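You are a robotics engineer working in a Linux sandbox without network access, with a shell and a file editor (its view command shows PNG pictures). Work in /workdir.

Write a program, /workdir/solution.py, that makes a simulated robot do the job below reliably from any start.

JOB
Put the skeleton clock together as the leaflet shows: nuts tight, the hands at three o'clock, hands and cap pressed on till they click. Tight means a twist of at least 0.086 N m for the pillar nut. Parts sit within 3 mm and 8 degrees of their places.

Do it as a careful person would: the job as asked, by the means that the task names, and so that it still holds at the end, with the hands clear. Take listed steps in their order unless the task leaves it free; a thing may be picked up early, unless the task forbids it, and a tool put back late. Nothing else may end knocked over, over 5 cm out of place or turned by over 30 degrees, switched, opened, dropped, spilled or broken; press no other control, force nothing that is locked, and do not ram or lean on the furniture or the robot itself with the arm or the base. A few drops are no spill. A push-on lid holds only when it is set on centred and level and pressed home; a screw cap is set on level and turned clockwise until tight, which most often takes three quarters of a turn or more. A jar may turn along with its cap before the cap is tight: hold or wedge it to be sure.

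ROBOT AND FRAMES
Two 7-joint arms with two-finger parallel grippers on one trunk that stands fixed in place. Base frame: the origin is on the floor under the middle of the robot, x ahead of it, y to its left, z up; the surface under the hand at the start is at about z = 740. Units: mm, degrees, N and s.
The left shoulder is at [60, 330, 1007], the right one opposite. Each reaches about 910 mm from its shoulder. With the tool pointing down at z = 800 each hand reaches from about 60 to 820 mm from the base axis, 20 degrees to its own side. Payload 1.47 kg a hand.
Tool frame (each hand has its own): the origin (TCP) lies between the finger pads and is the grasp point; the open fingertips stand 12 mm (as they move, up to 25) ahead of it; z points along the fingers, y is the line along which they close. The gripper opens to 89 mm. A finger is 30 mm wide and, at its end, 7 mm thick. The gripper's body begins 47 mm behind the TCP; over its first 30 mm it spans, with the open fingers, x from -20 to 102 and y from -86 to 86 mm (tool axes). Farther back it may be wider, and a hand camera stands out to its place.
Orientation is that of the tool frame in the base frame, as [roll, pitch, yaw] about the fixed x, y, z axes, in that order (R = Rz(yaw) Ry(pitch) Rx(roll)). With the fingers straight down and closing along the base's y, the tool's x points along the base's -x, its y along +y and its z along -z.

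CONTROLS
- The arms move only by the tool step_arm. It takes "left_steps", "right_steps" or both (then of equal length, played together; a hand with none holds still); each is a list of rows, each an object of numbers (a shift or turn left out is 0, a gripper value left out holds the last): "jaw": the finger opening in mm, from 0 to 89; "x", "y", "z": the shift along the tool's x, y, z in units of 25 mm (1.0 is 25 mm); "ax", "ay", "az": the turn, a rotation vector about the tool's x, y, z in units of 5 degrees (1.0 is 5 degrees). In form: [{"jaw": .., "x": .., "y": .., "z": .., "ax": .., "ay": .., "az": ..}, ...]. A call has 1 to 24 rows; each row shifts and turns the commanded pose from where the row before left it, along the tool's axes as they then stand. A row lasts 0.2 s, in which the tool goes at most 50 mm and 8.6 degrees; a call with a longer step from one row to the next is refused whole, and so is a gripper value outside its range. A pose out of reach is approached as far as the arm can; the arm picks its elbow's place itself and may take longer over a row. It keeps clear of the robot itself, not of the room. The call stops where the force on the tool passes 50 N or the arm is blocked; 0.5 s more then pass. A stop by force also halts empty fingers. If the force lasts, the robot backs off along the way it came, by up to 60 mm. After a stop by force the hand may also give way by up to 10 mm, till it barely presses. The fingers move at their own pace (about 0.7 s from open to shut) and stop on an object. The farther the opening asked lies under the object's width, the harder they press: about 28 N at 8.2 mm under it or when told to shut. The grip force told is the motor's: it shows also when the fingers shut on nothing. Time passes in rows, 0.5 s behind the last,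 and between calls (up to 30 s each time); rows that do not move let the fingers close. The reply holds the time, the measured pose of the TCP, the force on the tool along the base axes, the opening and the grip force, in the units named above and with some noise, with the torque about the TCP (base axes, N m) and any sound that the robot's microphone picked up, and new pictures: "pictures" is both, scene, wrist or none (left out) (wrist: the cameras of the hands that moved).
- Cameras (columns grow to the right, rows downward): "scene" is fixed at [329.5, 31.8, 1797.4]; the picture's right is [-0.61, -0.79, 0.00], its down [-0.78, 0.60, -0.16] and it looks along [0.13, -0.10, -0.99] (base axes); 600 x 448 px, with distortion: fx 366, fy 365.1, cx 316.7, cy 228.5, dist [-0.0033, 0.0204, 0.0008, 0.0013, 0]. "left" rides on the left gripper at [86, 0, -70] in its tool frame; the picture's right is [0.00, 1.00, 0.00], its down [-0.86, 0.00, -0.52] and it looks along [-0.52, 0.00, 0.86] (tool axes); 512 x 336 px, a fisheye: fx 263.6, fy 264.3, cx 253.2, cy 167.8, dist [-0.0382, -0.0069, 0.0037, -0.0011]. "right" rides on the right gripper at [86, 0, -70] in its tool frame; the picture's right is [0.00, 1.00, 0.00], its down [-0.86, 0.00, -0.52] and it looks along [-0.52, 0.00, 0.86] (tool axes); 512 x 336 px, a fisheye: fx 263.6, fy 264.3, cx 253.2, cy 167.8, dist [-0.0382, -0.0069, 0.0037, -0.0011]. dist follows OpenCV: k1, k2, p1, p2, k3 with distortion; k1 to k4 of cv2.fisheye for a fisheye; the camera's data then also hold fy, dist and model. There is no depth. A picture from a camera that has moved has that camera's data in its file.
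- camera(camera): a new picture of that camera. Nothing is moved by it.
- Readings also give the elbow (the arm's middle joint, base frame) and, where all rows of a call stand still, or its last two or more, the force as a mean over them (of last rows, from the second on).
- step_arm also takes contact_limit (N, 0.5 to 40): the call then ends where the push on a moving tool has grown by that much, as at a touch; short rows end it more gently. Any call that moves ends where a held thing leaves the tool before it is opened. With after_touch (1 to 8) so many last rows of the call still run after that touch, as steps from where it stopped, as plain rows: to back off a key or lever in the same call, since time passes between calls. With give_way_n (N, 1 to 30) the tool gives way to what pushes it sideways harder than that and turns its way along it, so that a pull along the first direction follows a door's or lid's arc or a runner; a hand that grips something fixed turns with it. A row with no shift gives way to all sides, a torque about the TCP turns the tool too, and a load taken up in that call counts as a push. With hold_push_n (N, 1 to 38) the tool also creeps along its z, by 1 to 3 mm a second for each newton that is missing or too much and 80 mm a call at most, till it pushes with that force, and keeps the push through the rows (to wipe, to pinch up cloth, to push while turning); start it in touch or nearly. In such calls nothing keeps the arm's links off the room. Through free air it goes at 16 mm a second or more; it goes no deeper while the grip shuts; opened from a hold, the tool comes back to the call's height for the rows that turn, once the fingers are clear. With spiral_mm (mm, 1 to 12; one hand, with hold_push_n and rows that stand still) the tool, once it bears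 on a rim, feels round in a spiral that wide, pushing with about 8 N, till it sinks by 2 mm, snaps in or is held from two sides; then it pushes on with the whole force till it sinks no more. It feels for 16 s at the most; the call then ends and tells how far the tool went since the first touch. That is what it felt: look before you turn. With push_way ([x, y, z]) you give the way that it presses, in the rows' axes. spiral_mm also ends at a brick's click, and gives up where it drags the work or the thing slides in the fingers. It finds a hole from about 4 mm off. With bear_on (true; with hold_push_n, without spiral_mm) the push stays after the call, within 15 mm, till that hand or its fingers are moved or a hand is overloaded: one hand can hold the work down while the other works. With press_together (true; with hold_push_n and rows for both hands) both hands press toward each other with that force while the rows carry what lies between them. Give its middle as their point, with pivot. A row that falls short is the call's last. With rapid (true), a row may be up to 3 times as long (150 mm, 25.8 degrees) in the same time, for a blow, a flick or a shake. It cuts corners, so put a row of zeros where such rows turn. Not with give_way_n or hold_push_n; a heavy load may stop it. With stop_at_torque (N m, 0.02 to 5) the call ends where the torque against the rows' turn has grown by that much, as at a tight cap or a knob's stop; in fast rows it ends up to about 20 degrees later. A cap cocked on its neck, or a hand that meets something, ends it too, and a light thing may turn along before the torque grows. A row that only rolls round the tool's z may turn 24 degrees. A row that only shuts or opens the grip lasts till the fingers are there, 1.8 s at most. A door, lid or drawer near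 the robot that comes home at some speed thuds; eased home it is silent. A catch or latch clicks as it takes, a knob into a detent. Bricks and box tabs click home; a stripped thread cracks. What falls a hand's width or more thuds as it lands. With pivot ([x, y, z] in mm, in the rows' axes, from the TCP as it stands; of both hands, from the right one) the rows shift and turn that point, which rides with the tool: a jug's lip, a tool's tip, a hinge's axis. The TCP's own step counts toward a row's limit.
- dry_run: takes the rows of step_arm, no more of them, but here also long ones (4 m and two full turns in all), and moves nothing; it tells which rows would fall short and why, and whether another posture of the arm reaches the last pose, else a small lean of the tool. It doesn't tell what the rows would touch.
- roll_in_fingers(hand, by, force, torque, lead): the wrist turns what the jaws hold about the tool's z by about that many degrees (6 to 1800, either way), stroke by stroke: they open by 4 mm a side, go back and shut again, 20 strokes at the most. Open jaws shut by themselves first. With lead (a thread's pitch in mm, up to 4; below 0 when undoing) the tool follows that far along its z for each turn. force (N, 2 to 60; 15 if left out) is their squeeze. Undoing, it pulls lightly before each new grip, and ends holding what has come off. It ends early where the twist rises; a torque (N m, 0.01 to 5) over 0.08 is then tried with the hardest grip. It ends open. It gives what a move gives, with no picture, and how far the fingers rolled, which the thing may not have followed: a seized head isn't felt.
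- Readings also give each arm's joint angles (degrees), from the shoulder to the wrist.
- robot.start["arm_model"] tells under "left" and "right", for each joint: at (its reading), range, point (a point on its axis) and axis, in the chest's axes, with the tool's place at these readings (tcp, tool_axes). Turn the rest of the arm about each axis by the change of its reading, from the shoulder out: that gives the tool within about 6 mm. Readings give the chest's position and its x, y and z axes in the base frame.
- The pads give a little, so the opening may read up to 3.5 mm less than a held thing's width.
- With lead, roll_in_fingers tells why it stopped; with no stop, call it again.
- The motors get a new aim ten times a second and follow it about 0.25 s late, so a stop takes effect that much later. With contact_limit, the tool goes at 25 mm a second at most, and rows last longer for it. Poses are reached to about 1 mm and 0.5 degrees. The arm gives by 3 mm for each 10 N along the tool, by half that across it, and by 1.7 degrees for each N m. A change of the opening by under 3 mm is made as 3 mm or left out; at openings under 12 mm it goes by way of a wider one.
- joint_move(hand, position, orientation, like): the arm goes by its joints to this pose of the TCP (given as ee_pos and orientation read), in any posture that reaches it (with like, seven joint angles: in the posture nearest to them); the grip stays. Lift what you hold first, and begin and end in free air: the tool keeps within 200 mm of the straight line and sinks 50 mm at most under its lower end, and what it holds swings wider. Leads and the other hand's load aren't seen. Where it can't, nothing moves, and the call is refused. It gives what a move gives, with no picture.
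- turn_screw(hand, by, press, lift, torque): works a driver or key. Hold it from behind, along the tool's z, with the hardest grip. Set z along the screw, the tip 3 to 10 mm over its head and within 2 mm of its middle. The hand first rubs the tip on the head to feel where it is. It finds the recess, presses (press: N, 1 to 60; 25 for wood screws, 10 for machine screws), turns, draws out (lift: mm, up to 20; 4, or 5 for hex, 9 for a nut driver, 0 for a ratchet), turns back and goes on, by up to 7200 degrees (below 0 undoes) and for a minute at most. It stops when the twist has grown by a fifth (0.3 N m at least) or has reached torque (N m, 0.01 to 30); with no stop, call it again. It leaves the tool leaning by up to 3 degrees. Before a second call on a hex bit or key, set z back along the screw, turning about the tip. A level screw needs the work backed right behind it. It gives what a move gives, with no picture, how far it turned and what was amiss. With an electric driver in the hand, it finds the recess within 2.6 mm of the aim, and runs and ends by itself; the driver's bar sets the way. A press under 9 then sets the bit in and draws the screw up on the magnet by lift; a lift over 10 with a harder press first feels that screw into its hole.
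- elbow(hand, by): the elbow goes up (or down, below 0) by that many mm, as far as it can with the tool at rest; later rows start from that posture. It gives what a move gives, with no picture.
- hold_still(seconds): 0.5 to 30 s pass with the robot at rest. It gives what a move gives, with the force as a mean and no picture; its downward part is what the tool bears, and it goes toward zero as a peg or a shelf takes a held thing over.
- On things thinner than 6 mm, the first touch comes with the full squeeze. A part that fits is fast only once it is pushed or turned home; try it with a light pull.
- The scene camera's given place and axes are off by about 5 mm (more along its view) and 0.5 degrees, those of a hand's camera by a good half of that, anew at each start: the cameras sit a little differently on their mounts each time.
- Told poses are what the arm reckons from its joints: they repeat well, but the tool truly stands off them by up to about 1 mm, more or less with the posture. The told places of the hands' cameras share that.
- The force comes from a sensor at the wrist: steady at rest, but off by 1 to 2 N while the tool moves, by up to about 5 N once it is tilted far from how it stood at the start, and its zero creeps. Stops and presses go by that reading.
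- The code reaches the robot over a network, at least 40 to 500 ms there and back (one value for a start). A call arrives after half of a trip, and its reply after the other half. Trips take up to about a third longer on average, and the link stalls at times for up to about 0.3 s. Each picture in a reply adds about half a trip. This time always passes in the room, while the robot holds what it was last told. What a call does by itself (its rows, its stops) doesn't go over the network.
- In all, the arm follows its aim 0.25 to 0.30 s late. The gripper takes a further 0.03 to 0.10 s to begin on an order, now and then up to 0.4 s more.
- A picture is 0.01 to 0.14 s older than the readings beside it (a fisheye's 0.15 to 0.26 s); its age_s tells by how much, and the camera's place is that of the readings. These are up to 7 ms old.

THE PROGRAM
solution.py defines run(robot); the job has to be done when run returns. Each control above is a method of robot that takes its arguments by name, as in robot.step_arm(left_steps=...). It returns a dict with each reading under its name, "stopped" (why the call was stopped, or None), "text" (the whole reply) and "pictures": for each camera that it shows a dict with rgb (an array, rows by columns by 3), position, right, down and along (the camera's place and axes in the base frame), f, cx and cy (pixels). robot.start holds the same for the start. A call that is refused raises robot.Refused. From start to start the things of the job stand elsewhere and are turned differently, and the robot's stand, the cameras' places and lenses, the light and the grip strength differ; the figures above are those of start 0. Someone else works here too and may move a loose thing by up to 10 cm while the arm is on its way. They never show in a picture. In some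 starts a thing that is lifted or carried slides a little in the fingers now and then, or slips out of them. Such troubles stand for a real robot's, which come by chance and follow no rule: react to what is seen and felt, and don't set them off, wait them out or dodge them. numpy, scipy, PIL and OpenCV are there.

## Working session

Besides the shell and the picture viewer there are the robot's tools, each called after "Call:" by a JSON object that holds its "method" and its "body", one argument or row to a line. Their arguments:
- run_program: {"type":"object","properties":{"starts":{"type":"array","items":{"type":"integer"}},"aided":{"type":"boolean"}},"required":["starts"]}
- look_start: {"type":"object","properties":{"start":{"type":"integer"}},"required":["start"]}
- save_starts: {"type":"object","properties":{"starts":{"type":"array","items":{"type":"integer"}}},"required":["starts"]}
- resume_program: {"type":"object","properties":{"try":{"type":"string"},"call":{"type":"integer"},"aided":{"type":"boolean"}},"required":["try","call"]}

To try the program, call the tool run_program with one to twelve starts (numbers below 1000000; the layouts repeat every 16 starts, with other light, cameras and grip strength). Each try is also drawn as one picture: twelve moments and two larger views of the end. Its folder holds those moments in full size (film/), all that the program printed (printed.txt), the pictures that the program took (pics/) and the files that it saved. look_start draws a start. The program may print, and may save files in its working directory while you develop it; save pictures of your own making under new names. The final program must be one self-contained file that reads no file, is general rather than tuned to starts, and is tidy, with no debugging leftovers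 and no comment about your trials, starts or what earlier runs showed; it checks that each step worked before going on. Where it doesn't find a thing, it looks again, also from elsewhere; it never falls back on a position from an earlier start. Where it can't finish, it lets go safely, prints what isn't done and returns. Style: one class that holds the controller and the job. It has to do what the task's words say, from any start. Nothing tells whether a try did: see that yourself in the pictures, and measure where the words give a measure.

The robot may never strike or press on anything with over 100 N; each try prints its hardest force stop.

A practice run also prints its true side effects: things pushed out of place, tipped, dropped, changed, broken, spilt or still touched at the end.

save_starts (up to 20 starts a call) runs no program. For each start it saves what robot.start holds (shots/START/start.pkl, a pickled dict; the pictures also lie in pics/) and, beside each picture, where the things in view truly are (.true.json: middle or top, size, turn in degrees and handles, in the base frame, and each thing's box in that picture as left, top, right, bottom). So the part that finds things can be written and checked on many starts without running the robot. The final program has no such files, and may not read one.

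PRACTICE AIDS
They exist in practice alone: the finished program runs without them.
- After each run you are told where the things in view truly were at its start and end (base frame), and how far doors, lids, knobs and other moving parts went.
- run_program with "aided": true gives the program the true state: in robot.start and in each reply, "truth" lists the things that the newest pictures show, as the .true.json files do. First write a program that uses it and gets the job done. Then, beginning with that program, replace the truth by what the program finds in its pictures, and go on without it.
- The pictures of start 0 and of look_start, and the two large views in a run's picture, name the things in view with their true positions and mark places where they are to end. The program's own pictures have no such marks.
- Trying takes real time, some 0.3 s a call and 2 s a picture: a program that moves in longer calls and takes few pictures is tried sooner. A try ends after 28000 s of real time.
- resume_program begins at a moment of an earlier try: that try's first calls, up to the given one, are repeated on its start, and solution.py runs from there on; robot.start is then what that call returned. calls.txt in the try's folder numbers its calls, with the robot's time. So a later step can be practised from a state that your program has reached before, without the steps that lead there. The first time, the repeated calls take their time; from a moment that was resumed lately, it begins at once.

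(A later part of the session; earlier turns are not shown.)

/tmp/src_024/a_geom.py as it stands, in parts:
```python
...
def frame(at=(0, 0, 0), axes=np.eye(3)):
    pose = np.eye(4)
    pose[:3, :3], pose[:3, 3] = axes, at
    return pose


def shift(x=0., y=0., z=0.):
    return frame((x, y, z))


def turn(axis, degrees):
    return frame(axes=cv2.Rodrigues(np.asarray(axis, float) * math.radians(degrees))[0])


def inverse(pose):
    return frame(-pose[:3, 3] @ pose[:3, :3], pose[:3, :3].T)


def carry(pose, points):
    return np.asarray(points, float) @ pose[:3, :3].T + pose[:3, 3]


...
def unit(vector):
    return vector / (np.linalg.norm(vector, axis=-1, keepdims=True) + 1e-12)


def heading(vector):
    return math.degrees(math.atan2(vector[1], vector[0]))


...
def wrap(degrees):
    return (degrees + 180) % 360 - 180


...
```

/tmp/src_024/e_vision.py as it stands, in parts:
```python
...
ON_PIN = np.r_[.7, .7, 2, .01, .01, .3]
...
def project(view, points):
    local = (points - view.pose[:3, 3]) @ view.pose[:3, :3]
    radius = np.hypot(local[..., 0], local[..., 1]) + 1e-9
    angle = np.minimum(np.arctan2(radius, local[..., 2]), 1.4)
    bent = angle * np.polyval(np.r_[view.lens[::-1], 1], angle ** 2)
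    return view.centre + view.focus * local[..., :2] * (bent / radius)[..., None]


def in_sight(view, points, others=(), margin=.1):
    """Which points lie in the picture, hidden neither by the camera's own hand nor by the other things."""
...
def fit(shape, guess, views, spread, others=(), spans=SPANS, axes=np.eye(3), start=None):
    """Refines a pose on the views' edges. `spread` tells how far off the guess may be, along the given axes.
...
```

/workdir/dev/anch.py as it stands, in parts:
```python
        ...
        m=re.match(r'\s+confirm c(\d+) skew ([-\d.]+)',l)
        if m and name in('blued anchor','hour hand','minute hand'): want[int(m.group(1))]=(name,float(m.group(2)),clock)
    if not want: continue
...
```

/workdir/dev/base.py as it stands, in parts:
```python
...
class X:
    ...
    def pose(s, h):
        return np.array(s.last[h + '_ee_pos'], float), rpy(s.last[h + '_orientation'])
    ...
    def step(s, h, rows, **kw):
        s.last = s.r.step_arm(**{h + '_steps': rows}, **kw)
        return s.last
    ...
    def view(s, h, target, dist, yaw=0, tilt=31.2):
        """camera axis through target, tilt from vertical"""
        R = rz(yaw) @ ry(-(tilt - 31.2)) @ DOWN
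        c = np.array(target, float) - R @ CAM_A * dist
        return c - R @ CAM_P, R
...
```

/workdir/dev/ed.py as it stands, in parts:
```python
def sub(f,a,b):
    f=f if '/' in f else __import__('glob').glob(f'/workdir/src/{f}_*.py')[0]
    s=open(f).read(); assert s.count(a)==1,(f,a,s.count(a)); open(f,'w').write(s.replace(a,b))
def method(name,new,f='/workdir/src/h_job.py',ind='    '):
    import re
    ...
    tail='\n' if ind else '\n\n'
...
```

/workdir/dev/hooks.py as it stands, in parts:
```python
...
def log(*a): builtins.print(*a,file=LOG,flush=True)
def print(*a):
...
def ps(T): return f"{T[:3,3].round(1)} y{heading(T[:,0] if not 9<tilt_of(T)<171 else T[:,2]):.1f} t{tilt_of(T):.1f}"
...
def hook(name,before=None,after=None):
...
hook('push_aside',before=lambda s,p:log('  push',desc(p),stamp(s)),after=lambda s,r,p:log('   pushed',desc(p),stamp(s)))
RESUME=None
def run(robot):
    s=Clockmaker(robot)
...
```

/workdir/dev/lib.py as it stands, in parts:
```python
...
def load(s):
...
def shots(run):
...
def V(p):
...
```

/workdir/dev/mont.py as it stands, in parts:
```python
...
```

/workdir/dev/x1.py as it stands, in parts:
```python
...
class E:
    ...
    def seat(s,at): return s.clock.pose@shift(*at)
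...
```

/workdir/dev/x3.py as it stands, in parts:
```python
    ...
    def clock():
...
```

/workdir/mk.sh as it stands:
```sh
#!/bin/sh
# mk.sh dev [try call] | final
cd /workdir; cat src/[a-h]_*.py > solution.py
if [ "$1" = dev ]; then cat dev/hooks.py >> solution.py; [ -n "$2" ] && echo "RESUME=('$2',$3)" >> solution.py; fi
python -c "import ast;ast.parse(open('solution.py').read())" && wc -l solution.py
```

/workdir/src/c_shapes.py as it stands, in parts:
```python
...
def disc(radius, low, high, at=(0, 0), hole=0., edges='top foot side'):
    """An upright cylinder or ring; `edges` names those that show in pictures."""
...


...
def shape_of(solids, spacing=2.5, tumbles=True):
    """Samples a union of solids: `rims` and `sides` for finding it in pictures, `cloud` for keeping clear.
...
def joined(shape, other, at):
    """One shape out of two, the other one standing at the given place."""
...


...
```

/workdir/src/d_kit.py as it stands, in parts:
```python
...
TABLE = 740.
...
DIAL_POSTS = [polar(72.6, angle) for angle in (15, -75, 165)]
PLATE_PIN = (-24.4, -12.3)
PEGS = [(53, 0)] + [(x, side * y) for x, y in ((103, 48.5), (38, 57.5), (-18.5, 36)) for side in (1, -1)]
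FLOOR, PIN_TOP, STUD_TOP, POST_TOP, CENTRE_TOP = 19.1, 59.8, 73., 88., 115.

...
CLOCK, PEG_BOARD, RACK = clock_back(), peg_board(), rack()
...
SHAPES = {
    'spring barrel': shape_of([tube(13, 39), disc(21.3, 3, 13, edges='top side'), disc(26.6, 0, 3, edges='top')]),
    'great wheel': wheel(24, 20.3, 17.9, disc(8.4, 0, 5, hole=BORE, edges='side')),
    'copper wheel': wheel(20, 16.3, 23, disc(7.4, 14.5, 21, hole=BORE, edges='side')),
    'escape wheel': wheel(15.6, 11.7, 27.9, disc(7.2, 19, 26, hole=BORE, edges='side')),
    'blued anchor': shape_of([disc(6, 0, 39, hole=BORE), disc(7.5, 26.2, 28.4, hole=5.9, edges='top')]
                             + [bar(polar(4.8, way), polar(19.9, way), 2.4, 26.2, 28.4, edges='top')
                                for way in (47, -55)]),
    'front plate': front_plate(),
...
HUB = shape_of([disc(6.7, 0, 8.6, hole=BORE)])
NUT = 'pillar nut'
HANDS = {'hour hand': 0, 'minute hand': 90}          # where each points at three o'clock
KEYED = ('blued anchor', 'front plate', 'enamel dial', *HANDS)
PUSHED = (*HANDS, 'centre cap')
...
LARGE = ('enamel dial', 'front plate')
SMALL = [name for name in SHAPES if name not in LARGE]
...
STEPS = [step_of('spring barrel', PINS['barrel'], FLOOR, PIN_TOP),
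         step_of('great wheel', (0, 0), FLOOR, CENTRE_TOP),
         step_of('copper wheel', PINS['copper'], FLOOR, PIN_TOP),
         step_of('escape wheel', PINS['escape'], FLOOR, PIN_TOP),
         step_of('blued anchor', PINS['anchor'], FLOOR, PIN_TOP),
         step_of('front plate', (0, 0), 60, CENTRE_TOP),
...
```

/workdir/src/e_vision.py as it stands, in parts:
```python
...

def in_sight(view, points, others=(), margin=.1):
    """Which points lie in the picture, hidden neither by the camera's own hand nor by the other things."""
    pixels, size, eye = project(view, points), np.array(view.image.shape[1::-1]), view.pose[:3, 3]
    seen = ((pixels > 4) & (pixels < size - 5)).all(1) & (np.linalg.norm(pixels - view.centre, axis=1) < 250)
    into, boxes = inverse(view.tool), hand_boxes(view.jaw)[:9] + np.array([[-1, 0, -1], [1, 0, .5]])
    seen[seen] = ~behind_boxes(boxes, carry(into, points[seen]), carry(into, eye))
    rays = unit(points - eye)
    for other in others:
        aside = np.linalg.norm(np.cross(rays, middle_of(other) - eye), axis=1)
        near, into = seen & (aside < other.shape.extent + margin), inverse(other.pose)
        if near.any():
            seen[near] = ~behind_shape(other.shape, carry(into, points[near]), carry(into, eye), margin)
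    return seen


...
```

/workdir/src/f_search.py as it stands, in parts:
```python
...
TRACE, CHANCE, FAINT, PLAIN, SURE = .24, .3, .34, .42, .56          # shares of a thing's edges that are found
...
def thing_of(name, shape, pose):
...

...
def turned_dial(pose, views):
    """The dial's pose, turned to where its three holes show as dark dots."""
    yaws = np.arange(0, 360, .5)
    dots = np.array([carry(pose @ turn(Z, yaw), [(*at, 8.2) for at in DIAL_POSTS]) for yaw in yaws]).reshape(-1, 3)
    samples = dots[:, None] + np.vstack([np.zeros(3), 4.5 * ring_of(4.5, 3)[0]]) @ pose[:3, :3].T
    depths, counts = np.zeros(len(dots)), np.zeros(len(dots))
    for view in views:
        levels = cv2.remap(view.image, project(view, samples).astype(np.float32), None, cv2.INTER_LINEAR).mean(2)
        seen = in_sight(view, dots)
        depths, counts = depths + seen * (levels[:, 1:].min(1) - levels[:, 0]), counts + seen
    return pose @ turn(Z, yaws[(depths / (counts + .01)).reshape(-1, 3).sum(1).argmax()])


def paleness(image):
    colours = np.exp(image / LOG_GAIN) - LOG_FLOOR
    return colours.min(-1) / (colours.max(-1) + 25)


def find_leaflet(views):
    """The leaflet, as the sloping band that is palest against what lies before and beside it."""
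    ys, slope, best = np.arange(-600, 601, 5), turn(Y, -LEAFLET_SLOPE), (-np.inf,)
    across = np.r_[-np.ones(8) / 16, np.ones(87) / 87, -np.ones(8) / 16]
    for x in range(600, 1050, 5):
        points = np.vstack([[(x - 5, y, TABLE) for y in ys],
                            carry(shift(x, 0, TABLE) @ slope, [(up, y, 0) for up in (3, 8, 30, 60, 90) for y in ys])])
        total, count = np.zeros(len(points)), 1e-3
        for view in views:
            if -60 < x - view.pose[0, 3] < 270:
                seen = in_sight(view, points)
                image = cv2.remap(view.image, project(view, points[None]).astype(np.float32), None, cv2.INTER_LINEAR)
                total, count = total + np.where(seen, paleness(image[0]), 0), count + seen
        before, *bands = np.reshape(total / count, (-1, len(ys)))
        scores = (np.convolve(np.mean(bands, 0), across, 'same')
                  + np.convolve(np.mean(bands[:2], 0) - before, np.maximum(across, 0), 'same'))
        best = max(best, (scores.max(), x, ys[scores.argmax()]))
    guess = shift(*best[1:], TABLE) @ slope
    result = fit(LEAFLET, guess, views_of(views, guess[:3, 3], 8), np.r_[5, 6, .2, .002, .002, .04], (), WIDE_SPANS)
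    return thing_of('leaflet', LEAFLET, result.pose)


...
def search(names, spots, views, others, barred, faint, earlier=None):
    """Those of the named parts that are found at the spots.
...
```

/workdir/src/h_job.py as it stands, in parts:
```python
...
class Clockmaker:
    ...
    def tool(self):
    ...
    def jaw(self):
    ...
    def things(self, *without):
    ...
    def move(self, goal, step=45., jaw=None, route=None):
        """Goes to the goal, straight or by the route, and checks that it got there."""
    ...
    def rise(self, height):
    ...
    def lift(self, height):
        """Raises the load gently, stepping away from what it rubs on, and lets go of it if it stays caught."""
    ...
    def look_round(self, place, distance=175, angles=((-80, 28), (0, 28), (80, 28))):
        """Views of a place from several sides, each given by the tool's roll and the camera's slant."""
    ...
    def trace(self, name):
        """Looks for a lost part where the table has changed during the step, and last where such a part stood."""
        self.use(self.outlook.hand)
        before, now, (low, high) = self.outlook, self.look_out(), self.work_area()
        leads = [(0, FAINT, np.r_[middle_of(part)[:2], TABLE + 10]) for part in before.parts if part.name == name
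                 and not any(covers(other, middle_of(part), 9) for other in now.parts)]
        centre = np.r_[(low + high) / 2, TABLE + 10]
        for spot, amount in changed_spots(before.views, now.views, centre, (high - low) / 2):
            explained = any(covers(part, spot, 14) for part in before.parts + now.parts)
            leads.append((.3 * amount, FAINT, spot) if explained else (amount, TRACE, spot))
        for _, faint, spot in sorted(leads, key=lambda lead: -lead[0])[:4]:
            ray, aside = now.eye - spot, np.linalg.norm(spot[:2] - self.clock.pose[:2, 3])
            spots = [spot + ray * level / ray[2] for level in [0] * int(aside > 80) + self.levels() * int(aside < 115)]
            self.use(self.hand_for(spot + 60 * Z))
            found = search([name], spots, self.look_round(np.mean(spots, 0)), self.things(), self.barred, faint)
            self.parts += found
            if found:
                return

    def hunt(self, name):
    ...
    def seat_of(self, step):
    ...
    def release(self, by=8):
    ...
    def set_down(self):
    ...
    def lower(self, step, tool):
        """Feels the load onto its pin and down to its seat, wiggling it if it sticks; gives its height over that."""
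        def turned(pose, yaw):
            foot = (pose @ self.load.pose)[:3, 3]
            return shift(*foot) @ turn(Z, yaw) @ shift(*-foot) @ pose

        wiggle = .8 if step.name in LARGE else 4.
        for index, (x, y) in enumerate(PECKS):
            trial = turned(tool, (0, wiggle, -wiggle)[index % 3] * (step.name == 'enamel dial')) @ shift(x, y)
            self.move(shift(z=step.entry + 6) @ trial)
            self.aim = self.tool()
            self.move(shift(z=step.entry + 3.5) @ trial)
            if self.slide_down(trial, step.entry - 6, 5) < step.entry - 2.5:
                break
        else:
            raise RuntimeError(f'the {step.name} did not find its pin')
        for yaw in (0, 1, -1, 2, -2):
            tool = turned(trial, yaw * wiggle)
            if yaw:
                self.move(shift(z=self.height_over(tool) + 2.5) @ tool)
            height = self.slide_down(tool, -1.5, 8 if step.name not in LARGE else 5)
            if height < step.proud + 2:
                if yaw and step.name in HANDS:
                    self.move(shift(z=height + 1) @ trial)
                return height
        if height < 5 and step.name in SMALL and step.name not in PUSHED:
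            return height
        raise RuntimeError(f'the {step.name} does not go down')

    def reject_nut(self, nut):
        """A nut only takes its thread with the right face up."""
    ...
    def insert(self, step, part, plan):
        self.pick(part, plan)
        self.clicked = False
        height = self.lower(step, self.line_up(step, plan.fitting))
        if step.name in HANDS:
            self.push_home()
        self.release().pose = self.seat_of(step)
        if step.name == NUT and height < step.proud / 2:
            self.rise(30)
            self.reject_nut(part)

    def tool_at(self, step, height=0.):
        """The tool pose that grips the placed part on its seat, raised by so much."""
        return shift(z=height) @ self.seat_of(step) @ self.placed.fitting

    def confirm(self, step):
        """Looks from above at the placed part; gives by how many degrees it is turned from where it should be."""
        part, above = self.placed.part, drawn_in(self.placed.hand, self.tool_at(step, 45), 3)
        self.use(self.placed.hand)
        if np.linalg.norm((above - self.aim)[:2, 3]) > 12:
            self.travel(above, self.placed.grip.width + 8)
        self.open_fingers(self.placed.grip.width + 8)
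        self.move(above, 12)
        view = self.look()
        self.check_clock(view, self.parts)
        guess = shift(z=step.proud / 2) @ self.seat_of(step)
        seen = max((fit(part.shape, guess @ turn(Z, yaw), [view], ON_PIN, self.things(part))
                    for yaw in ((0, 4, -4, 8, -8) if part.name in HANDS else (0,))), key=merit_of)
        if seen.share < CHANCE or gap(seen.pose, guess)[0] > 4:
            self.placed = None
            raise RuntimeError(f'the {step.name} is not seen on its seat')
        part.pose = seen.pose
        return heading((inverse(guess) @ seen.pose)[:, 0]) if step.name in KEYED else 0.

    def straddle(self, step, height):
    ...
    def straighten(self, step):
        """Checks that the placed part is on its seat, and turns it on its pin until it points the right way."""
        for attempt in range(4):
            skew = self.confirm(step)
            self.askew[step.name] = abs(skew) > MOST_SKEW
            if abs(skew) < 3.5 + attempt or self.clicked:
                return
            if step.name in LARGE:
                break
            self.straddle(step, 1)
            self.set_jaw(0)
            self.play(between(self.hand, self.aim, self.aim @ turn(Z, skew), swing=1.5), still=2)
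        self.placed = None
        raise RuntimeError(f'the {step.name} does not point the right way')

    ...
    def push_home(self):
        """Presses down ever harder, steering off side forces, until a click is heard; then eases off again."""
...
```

```bash
cd /workdir/dev && export OMP_NUM_THREADS=1 && cat > anch2.py <<'EOF'
from lib import *
cases=pickle.load(open('/tmp/anch.pkl','rb'))
ARMS={'blued anchor':[(47,9,18.5,2.4),(-55,9,18.5,2.4)]}
def blue_skew(name,pose,view,others,w=1.4,out=3.8,kind=0):
    yaws=np.arange(-45,45.1,1.)
    pts=np.array([[carry(turn(Z,way),(r,s,28.4)) for s in(-out,-w,0,w,out)] for way in(47,-55) for r in np.arange(9,19,1.5)])
    P=np.array([carry(pose@turn(Z,y),pts) for y in yaws])
    flat=P.reshape(-1,3)
    seen=in_sight(view,flat,others).reshape(P.shape[:3])
    col=cv2.remap(view.image,project(view,P.reshape(len(yaws),-1,3)).astype(np.float32),None,cv2.INTER_LINEAR).reshape(*P.shape[:3],3)
    b=col[...,2]-(col[...,0]+col[...,1])/2 if kind==0 else col[...,2]-col[...,0]
    if kind==2: b=np.maximum(b,np.median(b))
    inner=b[...,1:4].mean(2);outer=b[...,[0,4]]
    sc=((inner-outer.max(2))*seen.all(2)).sum(1) if kind==3 else (inner*seen[...,1:4].all(2)).sum(1)/(seen[...,1:4].all(2).sum(1)+1e-3) if kind==4 else ((inner-outer.mean(2))*seen.all(2)).sum(1)
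    return yaws[sc.argmax()],sc
if __name__=='__main__':
  st=STEPS[4];sh=CLOCK
  for s in STEPS[:4]: sh=joined(sh,SHAPES[s.name],s.seat[:3,3])
  R=[]
  for c in cases:
    if c['name']!='blued anchor': continue
    v=V(c['p']);clock=thing_of('clock',sh,c['clock']);g=c['clock']@st.seat;A=SHAPES['blued anchor']
    F=[fit(A,g@turn(Z,y),[v],ON_PIN,[clock]) for y in range(-24,25,6)]
    r=max(F,key=merit_of);ms=heading((inverse(g)@r.pose)[:,0])
    base=F[4].pose;base=frame(base[:3,3],g[:3,:3]);me=thing_of('t',shape_of([disc(6,0,39)]),base)
    row=[c['true'],c['skew'],ms]+[blue_skew('blued anchor',base,v,[clock,me],kind=k)[0] for k in range(5)]
    R.append(row)
    if max(abs(np.array(row[1:])-row[0]))>3.5: print(c['run'],c['p']['call'],np.round(row,1),round(r.share,2))
  R=np.array(R);E=R[:,1:]-R[:,:1];print(E.mean(0),E.std(0),np.abs(E).max(0))
EOF
python anch2.py
```

```text
023_start35 503 [1.  0.6 0.7 2.  2.  3.  2.  5. ] 0.6
023_start35 510 [2.  1.2 1.2 3.  3.  3.  3.  6. ] 0.59
024_start35 393 [ -9.   -4.6 -10.1  -8.   -8.   -8.   -8.   -8. ] 0.56
024_start35 400 [ -8.   -4.  -10.6  -8.   -8.   -8.   -8.   -7. ] 0.54
026_start119 289 [-4.  -2.6 -0.1 -4.  -4.  -5.  -6.  -5. ] 0.45
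026_start120 360 [-12.   5. -10. -11. -11. -11. -12. -10.] 0.56
026_start120 367 [-19.    0.1 -18.5 -19.  -19.  -18.  -19.  -18. ] 0.54
026_start120 374 [-18.    1.7 -18.4 -18.  -18.  -18.  -19.  -18. ] 0.55
026_start121 362 [-2.  -1.5 -1.4 -1.  -1.   2.  -1.  -1. ] 0.65
[1.06 0.12 0.48 0.52 0.29 0.23 0.43] [3.8  1.28 0.91 0.98 1.43 1.14 1.22] [19.7  3.9  3.   3.   4.   3.   4. ]
```

```bash
cd /workdir/dev && export OMP_NUM_THREADS=1 && cat > anch3.py <<'EOF'
from lib import *
cases=pickle.load(open('/tmp/anch.pkl','rb'))
def blue_turn(shape,pose,view,others):
    """By how many degrees a blued part is turned from the pose, judged by where its arms show bluer than their sides."""
    arms=[s for s in shape.solids if s.start!=s.end]
    pts=[]
    for a in arms:
        way=unit(np.subtract(a.end,a.start));side=np.array([-way[1],way[0]]);L=np.linalg.norm(a.end)
        for r in np.arange(9,L-1,1.5):
            w=np.interp(r,[np.linalg.norm(a.start),L],a.radii)
            pts.append([(*(r*way+s*side),a.high) for s in(-w-1.4,-.6*w,0,.6*w,w+1.4)])
    yaws=np.arange(-45,45.1,.5)
    P=np.array([carry(pose@turn(Z,y),pts) for y in yaws])
    seen=in_sight(view,P.reshape(-1,3),others).reshape(P.shape[:3]).all(2)
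    col=cv2.remap(view.image,project(view,P.reshape(len(yaws),-1,3)).astype(np.float32),None,cv2.INTER_LINEAR).reshape(*P.shape[:3],3)
    b=col@(-.5,-.5,1)
    return yaws[((b@(-1/2,1/3,1/3,1/3,-1/2))*seen).sum(1).argmax()]
for name,k in(('blued anchor',4),('hour hand',12),('minute hand',13)):
  st=STEPS[k];sh=CLOCK
  for s in STEPS[:k]: sh=joined(sh,SHAPES[s.name],s.seat[:3,3])
  R=[]
  for c in cases:
    if c['name']!=name: continue
    v=V(c['p']);clock=thing_of('clock',sh,c['clock']);g=shift(z=st.proud/2)@c['clock']@st.seat;A=SHAPES[name]
    F={y:fit(A,g@turn(Z,y),[v],ON_PIN,[clock]) for y in range(-24,25,4)}
    sk=lambda r:heading((inverse(g)@r.pose)[:,0])
    r=max(F.values(),key=merit_of)
    base=frame(r.pose[:3,3],g[:3,:3]);me=thing_of('t',shape_of([disc(6,0,A.high.max())]),base)
    row=[c['true'],c['skew'],sk(r),sk(max(F.values(),key=lambda r:r.share)),blue_turn(A,base,v,[clock,me]),blue_turn(A,base,v,[])]
    R.append(row)
    if max(abs(np.array(row[2:])-row[0]))>3: print(c['run'],c['p']['call'],np.round(row,1),round(r.share,2))
  R=np.array(R);E=R[:,1:]-R[:,:1];print(name,E.mean(0),E.std(0),np.abs(E).max(0))
EOF
python anch3.py
```

```text
022_start30 283 [-3.  -6.  -6.4 -6.4 -3.5 -3. ] 0.55
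026_start119 289 [-4.  -2.6 -5.6 -0.2 -4.  -4. ] 0.45
026_start123 294 [-2.  -0.3 -5.6 -5.6 -1.  -1. ] 0.47
blued anchor [ 1.06 -0.11  0.    0.4   0.34] [3.8  1.41 1.46 0.92 0.59] [19.7   3.6   3.84  3.    1.5 ]
019_start17 534 [ 2.   1.8  1.7  1.7 29.  29. ] 0.49
019_start17 548 [ 2.   2.6  2.7  2.7 27.5 27.5] 0.48
hour hand [0.2  0.21 0.21 1.06 1.06] [0.5  0.5  0.5  5.17 5.17] [ 1.2   1.12  1.12 27.   27.  ]
019_start18 539 [ 0.  -3.4 -3.4 -3.4 -3.  -3. ] 0.65
019_start21 701 [ 0.  -3.1 -3.1 -3.1 -2.5 -2.5] 0.48
minute hand [-0.33 -0.35 -0.35 -0.33 -0.33] [0.91 0.93 0.93 0.79 0.79] [3.4 3.4 3.4 3.  3. ]
```

```bash
cd /workdir && python - <<'EOF'
import sys; sys.path.insert(0,'dev')
from ed import *
sub('d',"PLATE_PIN = (-24.4, -12.3)\n","PLATE_PIN = (-24.4, -12.3)\nANCHOR_ARMS = (47, -55)\n")
sub('d',"for way in (47, -55)]),","for way in ANCHOR_ARMS]),")
sub('e','''def in_sight(view''','''def colours_at(view, points):
    """The picture's values at a grid of points."""
    return cv2.remap(view.image, project(view, points).astype(np.float32), None, cv2.INTER_LINEAR)


def in_sight(view''')
sub('f',"levels = cv2.remap(view.image, project(view, samples).astype(np.float32), None, cv2.INTER_LINEAR).mean(2)","levels = colours_at(view, samples).mean(2)")
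sub('f',"""                image = cv2.remap(view.image, project(view, points[None]).astype(np.float32), None, cv2.INTER_LINEAR)
                total, count = total + np.where(seen, paleness(image[0]), 0), count + seen
""","""                total, count = total + np.where(seen, paleness(colours_at(view, points[None])[0]), 0), count + seen
""")
sub('f','''def paleness(image):''','''def turned_anchor(pose, view):
    """The anchor's pose, turned to where its arms show bluer than what lies beside them."""
    yaws = np.arange(0, 360, .5)
    cuts = [carry(turn(Z, way), [(radius, aside, 28.4) for aside in (-3.8, -1.4, 0, 1.4, 3.8)])
            for way in ANCHOR_ARMS for radius in np.arange(9, 19, 1.5)]
    samples = np.array([carry(pose @ turn(Z, yaw), cuts) for yaw in yaws]).reshape(-1, 5, 3)
    seen = in_sight(view, samples.reshape(-1, 3)).reshape(-1, 5).all(1)
    ridges = seen * (colours_at(view, samples) @ (-1, -1, 2) @ (-3, 2, 2, 2, -3))
    return pose @ turn(Z, yaws[ridges.reshape(len(yaws), -1).sum(1).argmax()])


def paleness(image):''')
sub('h',"""        seen = max((fit(part.shape, guess @ turn(Z, yaw), [view], ON_PIN, self.things(part))
                    for yaw in ((0, 4, -4, 8, -8) if part.name in HANDS else (0,))), key=merit_of)
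""","""        yaws = range(-24, 25, 4) if part.name in KEYED and part.name in SMALL else [0]
        seen = max((fit(part.shape, guess @ turn(Z, yaw), [view], ON_PIN, self.things(part)) for yaw in yaws),
                   key=merit_of)
""")
sub('h',"""        part.pose = seen.pose
        return heading((inverse(guess) @ seen.pose)[:, 0]) if step.name in KEYED else 0.
""","""        part.pose = turned_anchor(frame(seen.pose[:3, 3], guess[:3, :3]), view) if part.name == ANCHOR else seen.pose
        return heading((inverse(guess) @ part.pose)[:, 0]) if step.name in KEYED else 0.
""")
sub('d',"NUT = 'pillar nut'\n","NUT, ANCHOR = 'pillar nut', 'blued anchor'\n")
sub('d',"KEYED = ('blued anchor', 'front plate'","KEYED = (ANCHOR, 'front plate'")
sub('h',"""            if step.name in LARGE:
                break
            self.straddle""","""            if step.name in LARGE or abs(skew) > 30:
                break
            self.straddle""")
sub('h',"""            if height < step.proud + 2:
                if yaw and step.name in HANDS:
                    self.move(shift(z=height + 1) @ trial)
                return height
        if height < 5 and step.name in SMALL and step.name not in PUSHED:
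            return height
        raise RuntimeError(f'the {step.name} does not go down')
""","""            if height < step.proud + 2:
                break
        else:
            if height > 5 or step.name in LARGE + PUSHED:
                raise RuntimeError(f'the {step.name} does not go down')
        if yaw and step.name in KEYED and step.name in SMALL:
            self.move(shift(z=height + 1) @ trial)
        return height
""")
EOF
cd dev; export OMP_NUM_THREADS=1; python - <<'EOF'
from lib import *
cases=pickle.load(open('/tmp/anch.pkl','rb'));st=STEPS[4];sh=CLOCK
for s in STEPS[:4]: sh=joined(sh,SHAPES[s.name],s.seat[:3,3])
E=[]
for c in cases:
    if c['name']!=ANCHOR: continue
    v=V(c['p']);clock=thing_of('clock',sh,c['clock']);g=c['clock']@st.seat;A=SHAPES[ANCHOR]
    r=max((fit(A,g@turn(Z,y),[v],ON_PIN,[clock]) for y in range(-24,25,4)),key=merit_of)
    E.append(heading((inverse(g)@turned_anchor(frame(r.pose[:3,3],g[:3,:3]),v))[:,0])-c['true'])
E=np.array(E);print(len(E),E.mean(),E.std(),np.sort(E)[[0,1,-2,-1]])
EOF
cd ..; awk '/^== pillar/{p=1} /^== small/{p=0} p' runs/026_start122/log.txt | grep -v "^    clock\|lookout\|joints" | cut -c1-170 | sed -n 14,90p
```

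```text
75 0.3333333333333314 0.5906681715556463 [-1.  -1.   1.5  1.5]
    rolled 1019.0 9 [688.4 163.2 830.6] y-71.4 t179.4 [0.03, -0.01, 0.0]
    stop [c401 t914 cpu75] the twist at the wrist rose to the torque asked for [0.  0.  0.4]
    rolled 1.0 2 [688.6 162.4 833.3] y-74.0 t179.8 [0.01, 0.0, -0.01]
    confirm c405 skew 0.0 [ 1.1 -0.2  1.3]
    slide to -3.5: 1.0 [ 0.1 -0.1] [-0.1  0.1  0.7]
  DONE pillar nut [690.1 162.9 805.4] y-86.5 t0.2 s0.30 (err [ 2. -0.  2.] y-149.0 t0) [c411 t928 cpu75]
== pillar nut [c417 t936 cpu76]
  examine pillar nut [607.4 -24.5 748. ] y0.1 t0.0 s0.81 (err [1. 0. 1.] y-7.0 t0)
   -> left pillar nut [606.9 -24.6 747.8] y0.3 t0.0 s0.80 (err [1. 0. 0.] y-7.0 t0) [c423 t949 cpu76] J[3, 52, 44, 76, -34, 65, -64] side 89 ez 1157
  grasp pillar nut left w 20 jaw 36 tilt 0 roll 3 cost 0.0
    grasp c425 [ 0.3  0.  -0. ] [-0.  -0.   0.1] s0.73 L137
   held 19.8 [-0.2  0.5 -0.5] [-0.4  0.1  0.7]
    line_up c432 [0.4 0.6 0. ] [ 1.1 -0.1  0. ] s0.68 L206
    slide to 3.0: 4.5 [-0.2 -0.1] [0.  0.  0.3]
    slide to -1.5: 4.5 [-0.2 -0.2] [-0.2  0.2  0.8]
    confirm c439 skew 0.0 [-0.1 -0.3  4.6]
    slide to 3.0: 2.9 [ 0.5 -0.3] [ 0.1 -0.1  0.2]
    rolled 1010.0 7 [598.  100.8 831.4] y147.3 t179.1 [0.08, -0.04, 0.0]
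    rolled 1080.0 7 [598.1 100.9 830.5] y146.9 t179.0 [0.03, -0.01, 0.0]
    stop [c446 t1132 cpu78] the twist at the wrist rose to the torque asked for [-0.3 -0.2 -0.2]
    rolled 84.0 3 [598.1 101.4 832.5] y-121.1 t179.7 [0.03, -0.05, 0.0]
    confirm c450 skew 0.0 [-0.3 -1.3  1.5]
    slide to -3.5: 1.4 [0.4 0.3] [-0.4  0.2  0.7]
  DONE pillar nut [598.2 100.  805.3] y-86.8 t0.1 s0.30 (err [ 0. -1.  2.] y-91.0 t0) [c456 t1149 cpu78]
== pillar nut [c462 t1157 cpu78]
  examine pillar nut [610.3  43.5 749.8] y-88.2 t91.2 s0.64 (err [ 0. -0. -0.] y1.0 t90)
   -> left pillar nut [610.4  43.4 749.3] y-87.0 t90.8 s0.54 (err [ 1. -0. -1.] y1.0 t90) [c470 t1173 cpu79] J[-14, 56, 60, 85, -48, 67, -55] side 135 ez 1149
  grasp pillar nut left w 20.0 jaw 28.0 tilt 31 roll -50 cost 15.0
    grasp c472 [-0.1 -0.1  0. ] [0.  0.  0.1] s0.54 L151
   held 19.4 [0.3 0.5 0.1] [-0.4  0.   0.1]
  place [720.1 297.2 748.3] y-30.0 t35.9 tool tilt 24 roll -33
== pillar nut [c482 t1203 cpu83]
  examine pillar nut [720.1 297.8 740. ] y-29.8 t0.0 s0.30 (err [ 3. -4.  1.] y-19.0 t180)
   -> left pillar nut [717.6 302.4 739.8] y169.5 t0.0 s0.74 (err [1. 0. 0.] y-19.0 t180) [c488 t1213 cpu84] J[-11, 48, 22, 74, -21, 62, 92] side 44 ez 1168
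  grasp pillar nut left w 20 jaw 36 tilt 0 roll 7 cost 0.0
    grasp c490 [ 0.1 -0.   0. ] [-0.  0.  0.] s0.73 L179
   held 19.8 [ 0.3  0.4 -0.6] [-0.5 -0.2  0.1]
    line_up c497 [0.1 1.  0. ] [ 1.5  0.8 -0. ] s0.73 L197
    slide to 3.0: 3.0 [-0.4  0.1] [-0.2  0.2 -0.3]
    slide to -1.5: -0.5 [-0.  -0.1] [-0.7  0.5  2.2]
!! Setback: the nut is upside down
== pillar nut [c503 t1241 cpu85]
  examine pillar nut [591.9 213.5 815.1] y-86.6 t179.8 s0.30 (err [1. 1. 1.] y-80.0 t180)
   -> left pillar nut [591.9 213.  814.7] y0.0 t180.0 s0.83 (err [ 1. -0.  0.] y-80.0 t180) [c509 t1251 cpu86] J[-18, 22, 35, 106, -19, 56, 94] side 53 ez 1263
  grasp pillar nut left w 20.0 jaw 36.0 tilt 60 roll 140 cost 26.2
    grasp c511 [ 0.2 -0.1  0.1] [-0.  0. -0.] s0.66 L68
   held 20.9 [ 0.1 -0.7 -0.6] [ 0.3 -0.7 -0.1]
!! Setback: the pillar nut is caught
== pillar nut [c527 t1285 cpu90]
  examine pillar nut [590.3 212.9 814.9] y0.2 t179.6 s0.30 (err [ 0. -0.  0.] y-79.0 t180)
   -> left pillar nut [590.3 213.1 814.7] y148.4 t180.0 s0.82 (err [0. 0. 0.] y-79.0 t180) [c534 t1297 cpu91] J[34, 19, -23, 107, 5, 54, 77] side -31 ez 1267
  grasp pillar nut left w 20.0 jaw 36.0 tilt 60 roll 145 cost 26.3
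    grasp c536 [-1.8  0.8  0. ] [ 0. -0.  0.] s0.40 L100
   held 20.5 [ 0.1  0.4 -1. ] [-0.3 -0.6  0. ]
!! Setback: the pillar nut is caught
== pillar nut [c554 t1333 cpu96]
  examine pillar nut [585.1 214.1 814.8] y148.5 t180.0 s0.30 (err [-1.  1.  0.] y-78.0 t180)
   -> right pillar nut [586.7 214.  814.7] y21.5 t180.0 s0.74 (err [1. 1. 0.] y-78.0 t180) [c560 t1346 cpu97] J[23, 60, 47, 55, -41, 65, -66] side -67 ez 1121
  grasp pillar nut left w 20.0 jaw 36.0 tilt 60 roll 137 cost 26.2
    grasp c564 [-0.8  0.3  0. ] [-0.  0. -0.] s0.50 L103
   held 20.5 [-0.1 -0.8 -0.7] [0.6 1.2 0.4]
!! Setback: the pillar nut is caught
== pillar nut [c580 t1389 cpu105]
  examine pillar nut [581.  214.3 814.8] y21.5 t179.6 s0.30 (err [-1.  1.  0.] y-73.0 t180)
   -> left pillar nut [583.1 213.2 814.7] y0.0 t180.0 s0.80 (err [1. 0. 0.] y-73.0 t180) [c586 t1402 cpu106] J[-25, 21, 40, 109, -12, 55, -72] side 56 ez 1266
  grasp pillar nut left w 20.0 jaw 36.0 tilt 60 roll -129 cost 26.4
    grasp c588 [-1.2  0.   0. ] [ 0. -0. -0.] s0.61 L110
   held 19.4 [-2.3 -2.   2.5] [-7.8 -1.8  6.4]
  place [468.8 248.  748.6] y-30.1 t59.8 tool tilt 60 roll -39
== pillar nut [c599 t1437 cpu110]
  examine pillar nut [469.3 247.7 748.6] y-30.1 t60.0 s0.30 (err [ 8. -9.  5.] y33.0 t0)
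   -> left pillar nut [465.5 254.  739.7] y63.3 t0.0 s0.82 (err [ 1.  0. -1.] y33.0 t0) [c608 t1460 cpu111] J[25, 4, -12, 138, -4, 38, 84] side -3 ez 1296
  grasp pillar nut left w 20 jaw 36 tilt 0 roll -1 cost 0.0
    grasp c610 [ 0.4 -0.1 -0. ] [0.  0.  0.1] s0.83 L178
   held 19.8 [ 0.5 -0.6 -0.9] [ 0.1 -0.2 -0.2]
    line_up c617 [-0.1  1.3  0. ] [ 1.5  0.8 -0. ] s0.79 L201
!! Setback: the clock is not where it was
```

```bash
cd /workdir && python - <<'EOF'
import sys; sys.path.insert(0,'dev')
from ed import *
sub('h',"""        if step.name in HANDS:
            self.push_home()
        self.release().pose = self.seat_of(step)
        if step.name == NUT and height < step.proud / 2:
            self.rise(30)
            self.reject_nut(part)
""","""        if step.name == NUT and height < step.proud / 2:
            self.lift(16)
            self.set_down()
            self.reject_nut(part)
        if step.name in HANDS:
            self.push_home()
        self.release().pose = self.seat_of(step)
""")
EOF
for s in 115 118; do awk '/^== minute/{p=1} /^== centre/{p=0} p' runs/026_start$s/log.txt | grep -v "^    clock\|lookout\|joints\|shove" | cut -c1-190 | head -19; echo; done; awk '/^== pillar/{p=1} /^== small/{p=0} p' runs/026_start113/log.txt | grep -v "^    clock\|lookout\|joints\|rolled\|slide\|confirm\|stop\|^     [a-z]" | cut -c1-190 | sed -n 8,52p
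```

```text
== minute hand [c775 t1960 cpu102]
  examine minute hand [758.    7.1 740.1] y-110.4 t0.0 s0.69 (err [1. 0. 0.] y-110.0 t0)
   -> left minute hand [758.7   7.1 739.8] y-110.5 t0.0 s0.64 (err [2. 0. 0.] y-110.0 t0) [c784 t1983 cpu104] J[11, 50, 26, 67, -22, 49, -68] side 46 ez 1160
  grasp minute hand right w 13.4 jaw 29.4 tilt 24 roll 49 cost 8.1
    grasp c788 [-0.9  0.6  0. ] [-0.   0.   0.2] s0.62 L329
!! Setback: the fingers did not get hold of the minute hand
== minute hand [c791 t2003 cpu105]
  examine minute hand [757.8   7.7 739.9] y-110.2 t0.0 s0.64 (err [1. 1. 0.] y-110.0 t0)
   -> right minute hand [757.8   7.2 739.8] y-110.4 t0.1 s0.68 (err [1. 0. 0.] y-110.0 t0) [c798 t2016 cpu108] J[39, 55, -25, 64, 22, 46, 70] side 44 ez 1138
  grasp minute hand right w 13.4 jaw 29.4 tilt 24 roll -131 cost 9.3
    grasp c801 [-0.2 -0.3  0. ] [ 0.  -0.  -0.7] s0.64 L336
!! Setback: the fingers did not get hold of the minute hand
== minute hand [c804 t2032 cpu108]
  examine minute hand [757.6   6.9 739.8] y-111.1 t0.1 s0.68 (err [ 0. -0.  0.] y-110.0 t0)
   -> right minute hand [757.8   7.3 739.7] y-110.3 t0.1 s0.68 (err [ 1.  1. -0.] y-110.0 t0) [c812 t2047 cpu111] J[21, 47, 11, 68, -7, 47, -75] side -19 ez 1168
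  grasp minute hand right w 13.4 jaw 29.4 tilt 48 roll 72 cost 11.0
    grasp c814 [-0.1  0.5  0. ] [ 0.   0.  -0.2] s0.69 L276
   held 13.1 [-0.3  0.9 -0.3] [ 0.2 -0.3  1. ]
  place [398.3 -55.5 740.1] y-135.1 t0.2 tool tilt 48 roll 36

== minute hand [c828 t2205 cpu142]
  examine minute hand [802.3  68.9 739.4] y-3.0 t0.1 s0.67 (err [-0. -1. -0.] y-3.0 t0)
   -> left minute hand [801.8  67.8 739.3] y-3.4 t0.2 s0.76 (err [-0. -2. -0.] y-3.0 t0) [c835 t2221 cpu145] J[3, 50, 29, 67, -25, 49, -66] side 52 ez 1160
  grasp minute hand right w 13.4 jaw 29.4 tilt 36 roll 16 cost 9.4
    grasp c839 [ 1.  2. -0.] [-0.  -0.   0.3] s0.75 L306
!! Setback: the fingers did not get hold of the minute hand
== minute hand [c842 t2243 cpu146]
  examine minute hand [802.8  69.8 739.3] y-3.2 t0.2 s0.76 (err [ 1. -0. -1.] y-3.0 t0)
   -> left minute hand [801.8  67.8 739.2] y-3.5 t0.2 s0.75 (err [-0. -2. -1.] y-3.0 t0) [c852 t2265 cpu149] J[-1, 53, 37, 66, -33, 51, -63] side 66 ez 1152
  grasp minute hand left w 13.4 jaw 29.4 tilt 60 roll 78 cost 15.1
    grasp c855 [ 0.8  1.5 -0. ] [0.  0.  0.3] s0.80 L284
   held 13.2 [ 0.8  0.6 -0.2] [ 0.2 -0.2 -0.3]
  place [439.8 235.3 740. ] y-74.9 t0.2 tool tilt 60 roll -36
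== minute hand [c865 t2301 cpu150]
  examine minute hand [439.9 234.8 740. ] y-75.1 t0.0 s0.30 (err [ 1. -1.  0.] y-75.0 t0)
   -> left minute hand [439.4 234.8 739.7] y-75.5 t0.0 s0.61 (err [ 0. -2. -0.] y-75.0 t0) [c873 t2321 cpu152] J[23, 1, -8, 142, -5, 36, 85] side 0 ez 1299
  grasp minute hand left w 13.4 jaw 29.4 tilt 0 roll -91 cost 0.0
    grasp c875 [-0.5 -0.6 -0. ] [-0.   0.   0.2] s0.73 L267
   held 13.2 [-0.3 -1.7  0.5] [ 0.   0.4 -0.3]

  DONE pillar nut [657.1  50.7 804.5] y-89.1 t0.2 s0.30 (err [1. 1. 1.] y-168.0 t0) [c499 t1153 cpu88]
== pillar nut [c505 t1161 cpu88]
  examine pillar nut [ 566.2 -182.8  747.5] y0.3 t0.0 s0.70 (err [ 0. -1. -0.] y103.0 t0)
   -> left pillar nut [ 566.1 -182.1  747.2] y0.4 t0.0 s0.66 (err [ 0. -0. -0.] y103.0 t0) [c511 t1175 cpu89] J[24, 59, 38, 61, -32, 63, -67] side 64 ez 1123
  grasp pillar nut right w 20 jaw 36 tilt 0 roll -1 cost 0.0
    grasp c515 [ 0.2  0.6 -0. ] [-0.  -0.   0.2] s0.66 L135
   held 19.6 [-0.  -0.3 -1. ] [-0.4 -0.5  1.6]
!! Setback: the pillar nut slipped out of the fingers
== pillar nut [c521 t1197 cpu89]
  changes c502/c526 [([548.0, 69.0], 0.237), ([494.0, -73.0], 0.159), ([576.0, -177.0], 0.155), ([576.0, 131.0], 0.082), ([606.0, 143.0], 0.07), ([690.0, 291.0], 0.061)]
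  traced ['pillar nut [603.5 -67.4 743.8] y91.1 t25.6 s0.72 (err [ 0.  0. -0.] y86.0 t26)', 'pillar nut [565.4  85.7 806.9] y-152.5 t81.1 s0.30 (err [-95.  33.  -1.] y-168.0 t0)'] [c535 t122
  examine pillar nut [565.4  85.7 806.9] y-152.5 t81.1 s0.30 (err [-95.  33.  -1.] y-168.0 t0)
   -> left pillar nut [566.9  84.9 808.6] y-153.5 t76.1 s0.25 (err [-94.  32.   1.] y-168.0 t0) [c541 t1234 cpu91] J[2, 23, 29, 103, -17, 57, 92] side 45 ez 1258
  grasp pillar nut left w 20.0 jaw 36.0 tilt 53 roll -85 cost 7.9
    grasp c545 [1.8 1.9 0.1] [-0.  0. -0.] s0.15 L139
!! Setback: the pillar nut has moved
== pillar nut [c547 t1255 cpu97]
  examine pillar nut [566.9  84.9 808.6] y-153.5 t76.1 s0.25 (err [-94.  32.   1.] y-168.0 t0)
   -> left None [c553 t1267 cpu99] J[-19, 32, 53, 102, -25, 60, -64] side 96 ez 1240
  changes c502/c556 [([552.0, 71.0], 0.141), ([604.0, -61.0], 0.139), ([578.0, -179.0], 0.138), ([570.0, 141.0], 0.107), ([496.0, 41.0], 0.082), ([426.0, -185.0], 0.075)]
  traced ['pillar nut [603.5 -67.4 743.8] y91.1 t25.6 s0.72 (err [ 0.  0. -0.] y86.0 t26)', 'pillar nut [547.   58.6 783.3] y-141.4 t74.7 s0.25 (err [-113.    5.  -24.] y-168.0 t0)'] [c567 t
  examine pillar nut [547.   58.6 783.3] y-141.4 t74.7 s0.25 (err [-113.    5.  -24.] y-168.0 t0)
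   -> left pillar nut [544.8  59.9 789.1] y-137.4 t63.5 s0.43 (err [-115.    7.  -17.] y-168.0 t0) [c574 t1310 cpu101] J[28, 10, 2, 130, -10, 21, 89] side 4 ez 1286
  grasp pillar nut left w 20.0 jaw 36.0 tilt 41 roll 80 cost 8.1
    grasp c577 [-0.6 -0.3 -0. ] [ 0. -0. -0.] s0.09 L154
!! Setback: the pillar nut has moved
== pillar nut [c580 t1329 cpu111]
  examine pillar nut [544.8  59.9 789.1] y-137.4 t63.5 s0.43 (err [-115.    7.  -17.] y-168.0 t0)
   -> right pillar nut [552.9  63.2 772. ] y-0.1 t0.0 s0.34 (err [-103.   13.  -31.] y-168.0 t0) [c587 t1344 cpu111] J[-15, 34, 58, 113, -43, 35, -53] side -121 ez 1234
  push pillar nut [552.9  63.2 772. ] y-0.1 t0.0 s0.34 (err [-103.   13.  -31.] y-168.0 t0) [c587 t1344 cpu224]
!! Setback: there is no way to grip the pillar nut
== pillar nut [c587 t1344 cpu235]
  changes c502/c592 [([576.0, -177.0], 0.17), ([452.0, 297.0], 0.11), ([790.0, -13.0], 0.088), ([604.0, -63.0], 0.079), ([452.0, -187.0], 0.077), ([486.0, 333.0], 0.07)]
  traced ['pillar nut [603.5 -67.4 743.8] y91.1 t25.6 s0.72 (err [ 0.  0. -0.] y86.0 t26)', 'pillar nut [ 438.9 -186.7  758.7] y167.6 t86.4 s0.28 (err [-135.   -6.    6.] y95.0 t0)'] [c599 t
  examine pillar nut [603.5 -67.4 743.8] y91.1 t25.6 s0.72 (err [ 0.  0. -0.] y86.0 t26)
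   -> left pillar nut [602.6 -67.7 743.1] y85.2 t26.1 s0.67 (err [-0. -0. -1.] y86.0 t26) [c609 t1422 cpu237] J[44, 48, -14, 66, 8, 67, 75] side -24 ez 1165
  grasp pillar nut left w 20.0 jaw 36.0 tilt 14 roll -63 cost 5.0
    grasp c613 [ 0.  -0.1  0. ] [-0.  -0.   0.1] s0.60 L145
   held 19.6 [ 0.4 -0.4  0.2] [-0.3 -0.5 -0.2]
  place [415.  145.2 740.1] y150.0 t0.3 tool tilt 12 roll -2
== pillar nut [c623 t1456 cpu240]
  examine pillar nut [415.7 144.9 740. ] y149.8 t0.0 s0.30 (err [-0. -0. -0.] y152.0 t0)
   -> left pillar nut [416.3 144.4 739.7] y0.0 t0.0 s0.77 (err [ 0. -1. -1.] y152.0 t0) [c629 t1468 cpu241] J[16, 1, 13, 142, -6, 36, 86] side 3 ez 1299
  grasp pillar nut left w 20 jaw 36 tilt 0 roll -2 cost 0.0
    grasp c631 [ 0.4 -0.2 -0. ] [0.  0.  0.1] s0.78 L183
```

```bash
cd /workdir && python - <<'EOF'
import sys; sys.path.insert(0,'dev')
from ed import *
sub('h',"""        for _, faint, spot in sorted(leads, key=lambda lead: -lead[0])[:4]:
""","""        finds = []
        for _, faint, spot in sorted(leads, key=lambda lead: -lead[0])[:4]:
""")
sub('h',"""            found = search([name], spots, self.look_round(np.mean(spots, 0)), self.things(), self.barred, faint)
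            self.parts += found
            if found:
                return
""","""            finds += search([name], spots, self.look_round(np.mean(spots, 0)), self.things(), self.barred, faint)
            if finds and finds[-1].share > PLAIN:
                break
        self.parts += sorted(finds, key=lambda find: find.share)[-1:]
""")
sub('/workdir/dev/hooks.py',"RESUME=None\n","""def _sj(s,r,j):
    if sys._getframe(2).f_code.co_name=='grasp': log('    jaw',j,s.jaw(),ps(s.tool()),F(s))
hook('set_jaw',after=_sj)
def _feel(s,r,g,f,st=2):
    if r and sys._getframe(2).f_code.co_name=='grasp': log('    touch',(inverse(g)@s.tool())[:3,3],F(s))
hook('feel',after=_feel)
RESUME=None
""")
EOF
cat > dev/check.py <<'EOF'
# check.py NNN : last true pose of every fitted part against its seat (aided dev runs)
from lib import *
import os
ZT={'spring barrel':779,'great wheel':778,'copper wheel':778,'escape wheel':778,'blued anchor':778,'front plate':808,'pillar nut':809,'small wheel':811,'hour wheel':816,'enamel dial':824,'hour hand':834,'minute hand':843,'centre cap':854}
for d in sorted(glob.glob(f'/workdir/runs/{sys.argv[1]}_start*')):
    last={};clock=None
    for p in shots(os.path.basename(d)):
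        T=p['truth'] or [];clock=next((t for t in T if t['name']=='clock back'),clock)
        if not clock: continue
        C=shift(*clock['centre'][:2],TABLE)@turn(Z,clock['yaw'])
        for i,st in enumerate(STEPS):
            for t in T:
                if t['name']!=st.name: continue
                m=SHAPES[st.name].middle*(st.name in KEYED);e=np.array(t['centre'])-carry(C@st.seat,m);e[2]=t['centre'][2]-ZT[st.name]
                if st.name!=NUT or np.linalg.norm(e[:2])<12: last[i]=(st.name,round(float(np.linalg.norm(e[:2])),1),float(e[2]),wrap(t['yaw']-clock['yaw']) if st.name in KEYED else 0,t['tilt'],p['call'])
    bad=[last.get(i,(st.name,'unseen')) for i,st in enumerate(STEPS) if i not in last or last[i][1]>2.3 or abs(last[i][2])>1 or abs(last[i][3])>3 or last[i][4]>3]
    print(os.path.basename(d),bad or 'ok')
EOF
cd dev && export OMP_NUM_THREADS=1 && python check.py 026; cd ..; awk 'length>120{print FILENAME":"FNR": "length}' src/*.py; ./mk.sh dev
```

```text
026_start112 ok
026_start113 ok
026_start114 ok
026_start115 ok
026_start116 ok
026_start117 ok
026_start118 ok
026_start119 [('blued anchor', 2.1, 0.0, -4.0, 0, 752)]
026_start120 [('blued anchor', 2.0, 0.0, -18.0, 0, 935)]
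026_start121 ok
026_start122 ok
026_start123 ok
2128 solution.py
```

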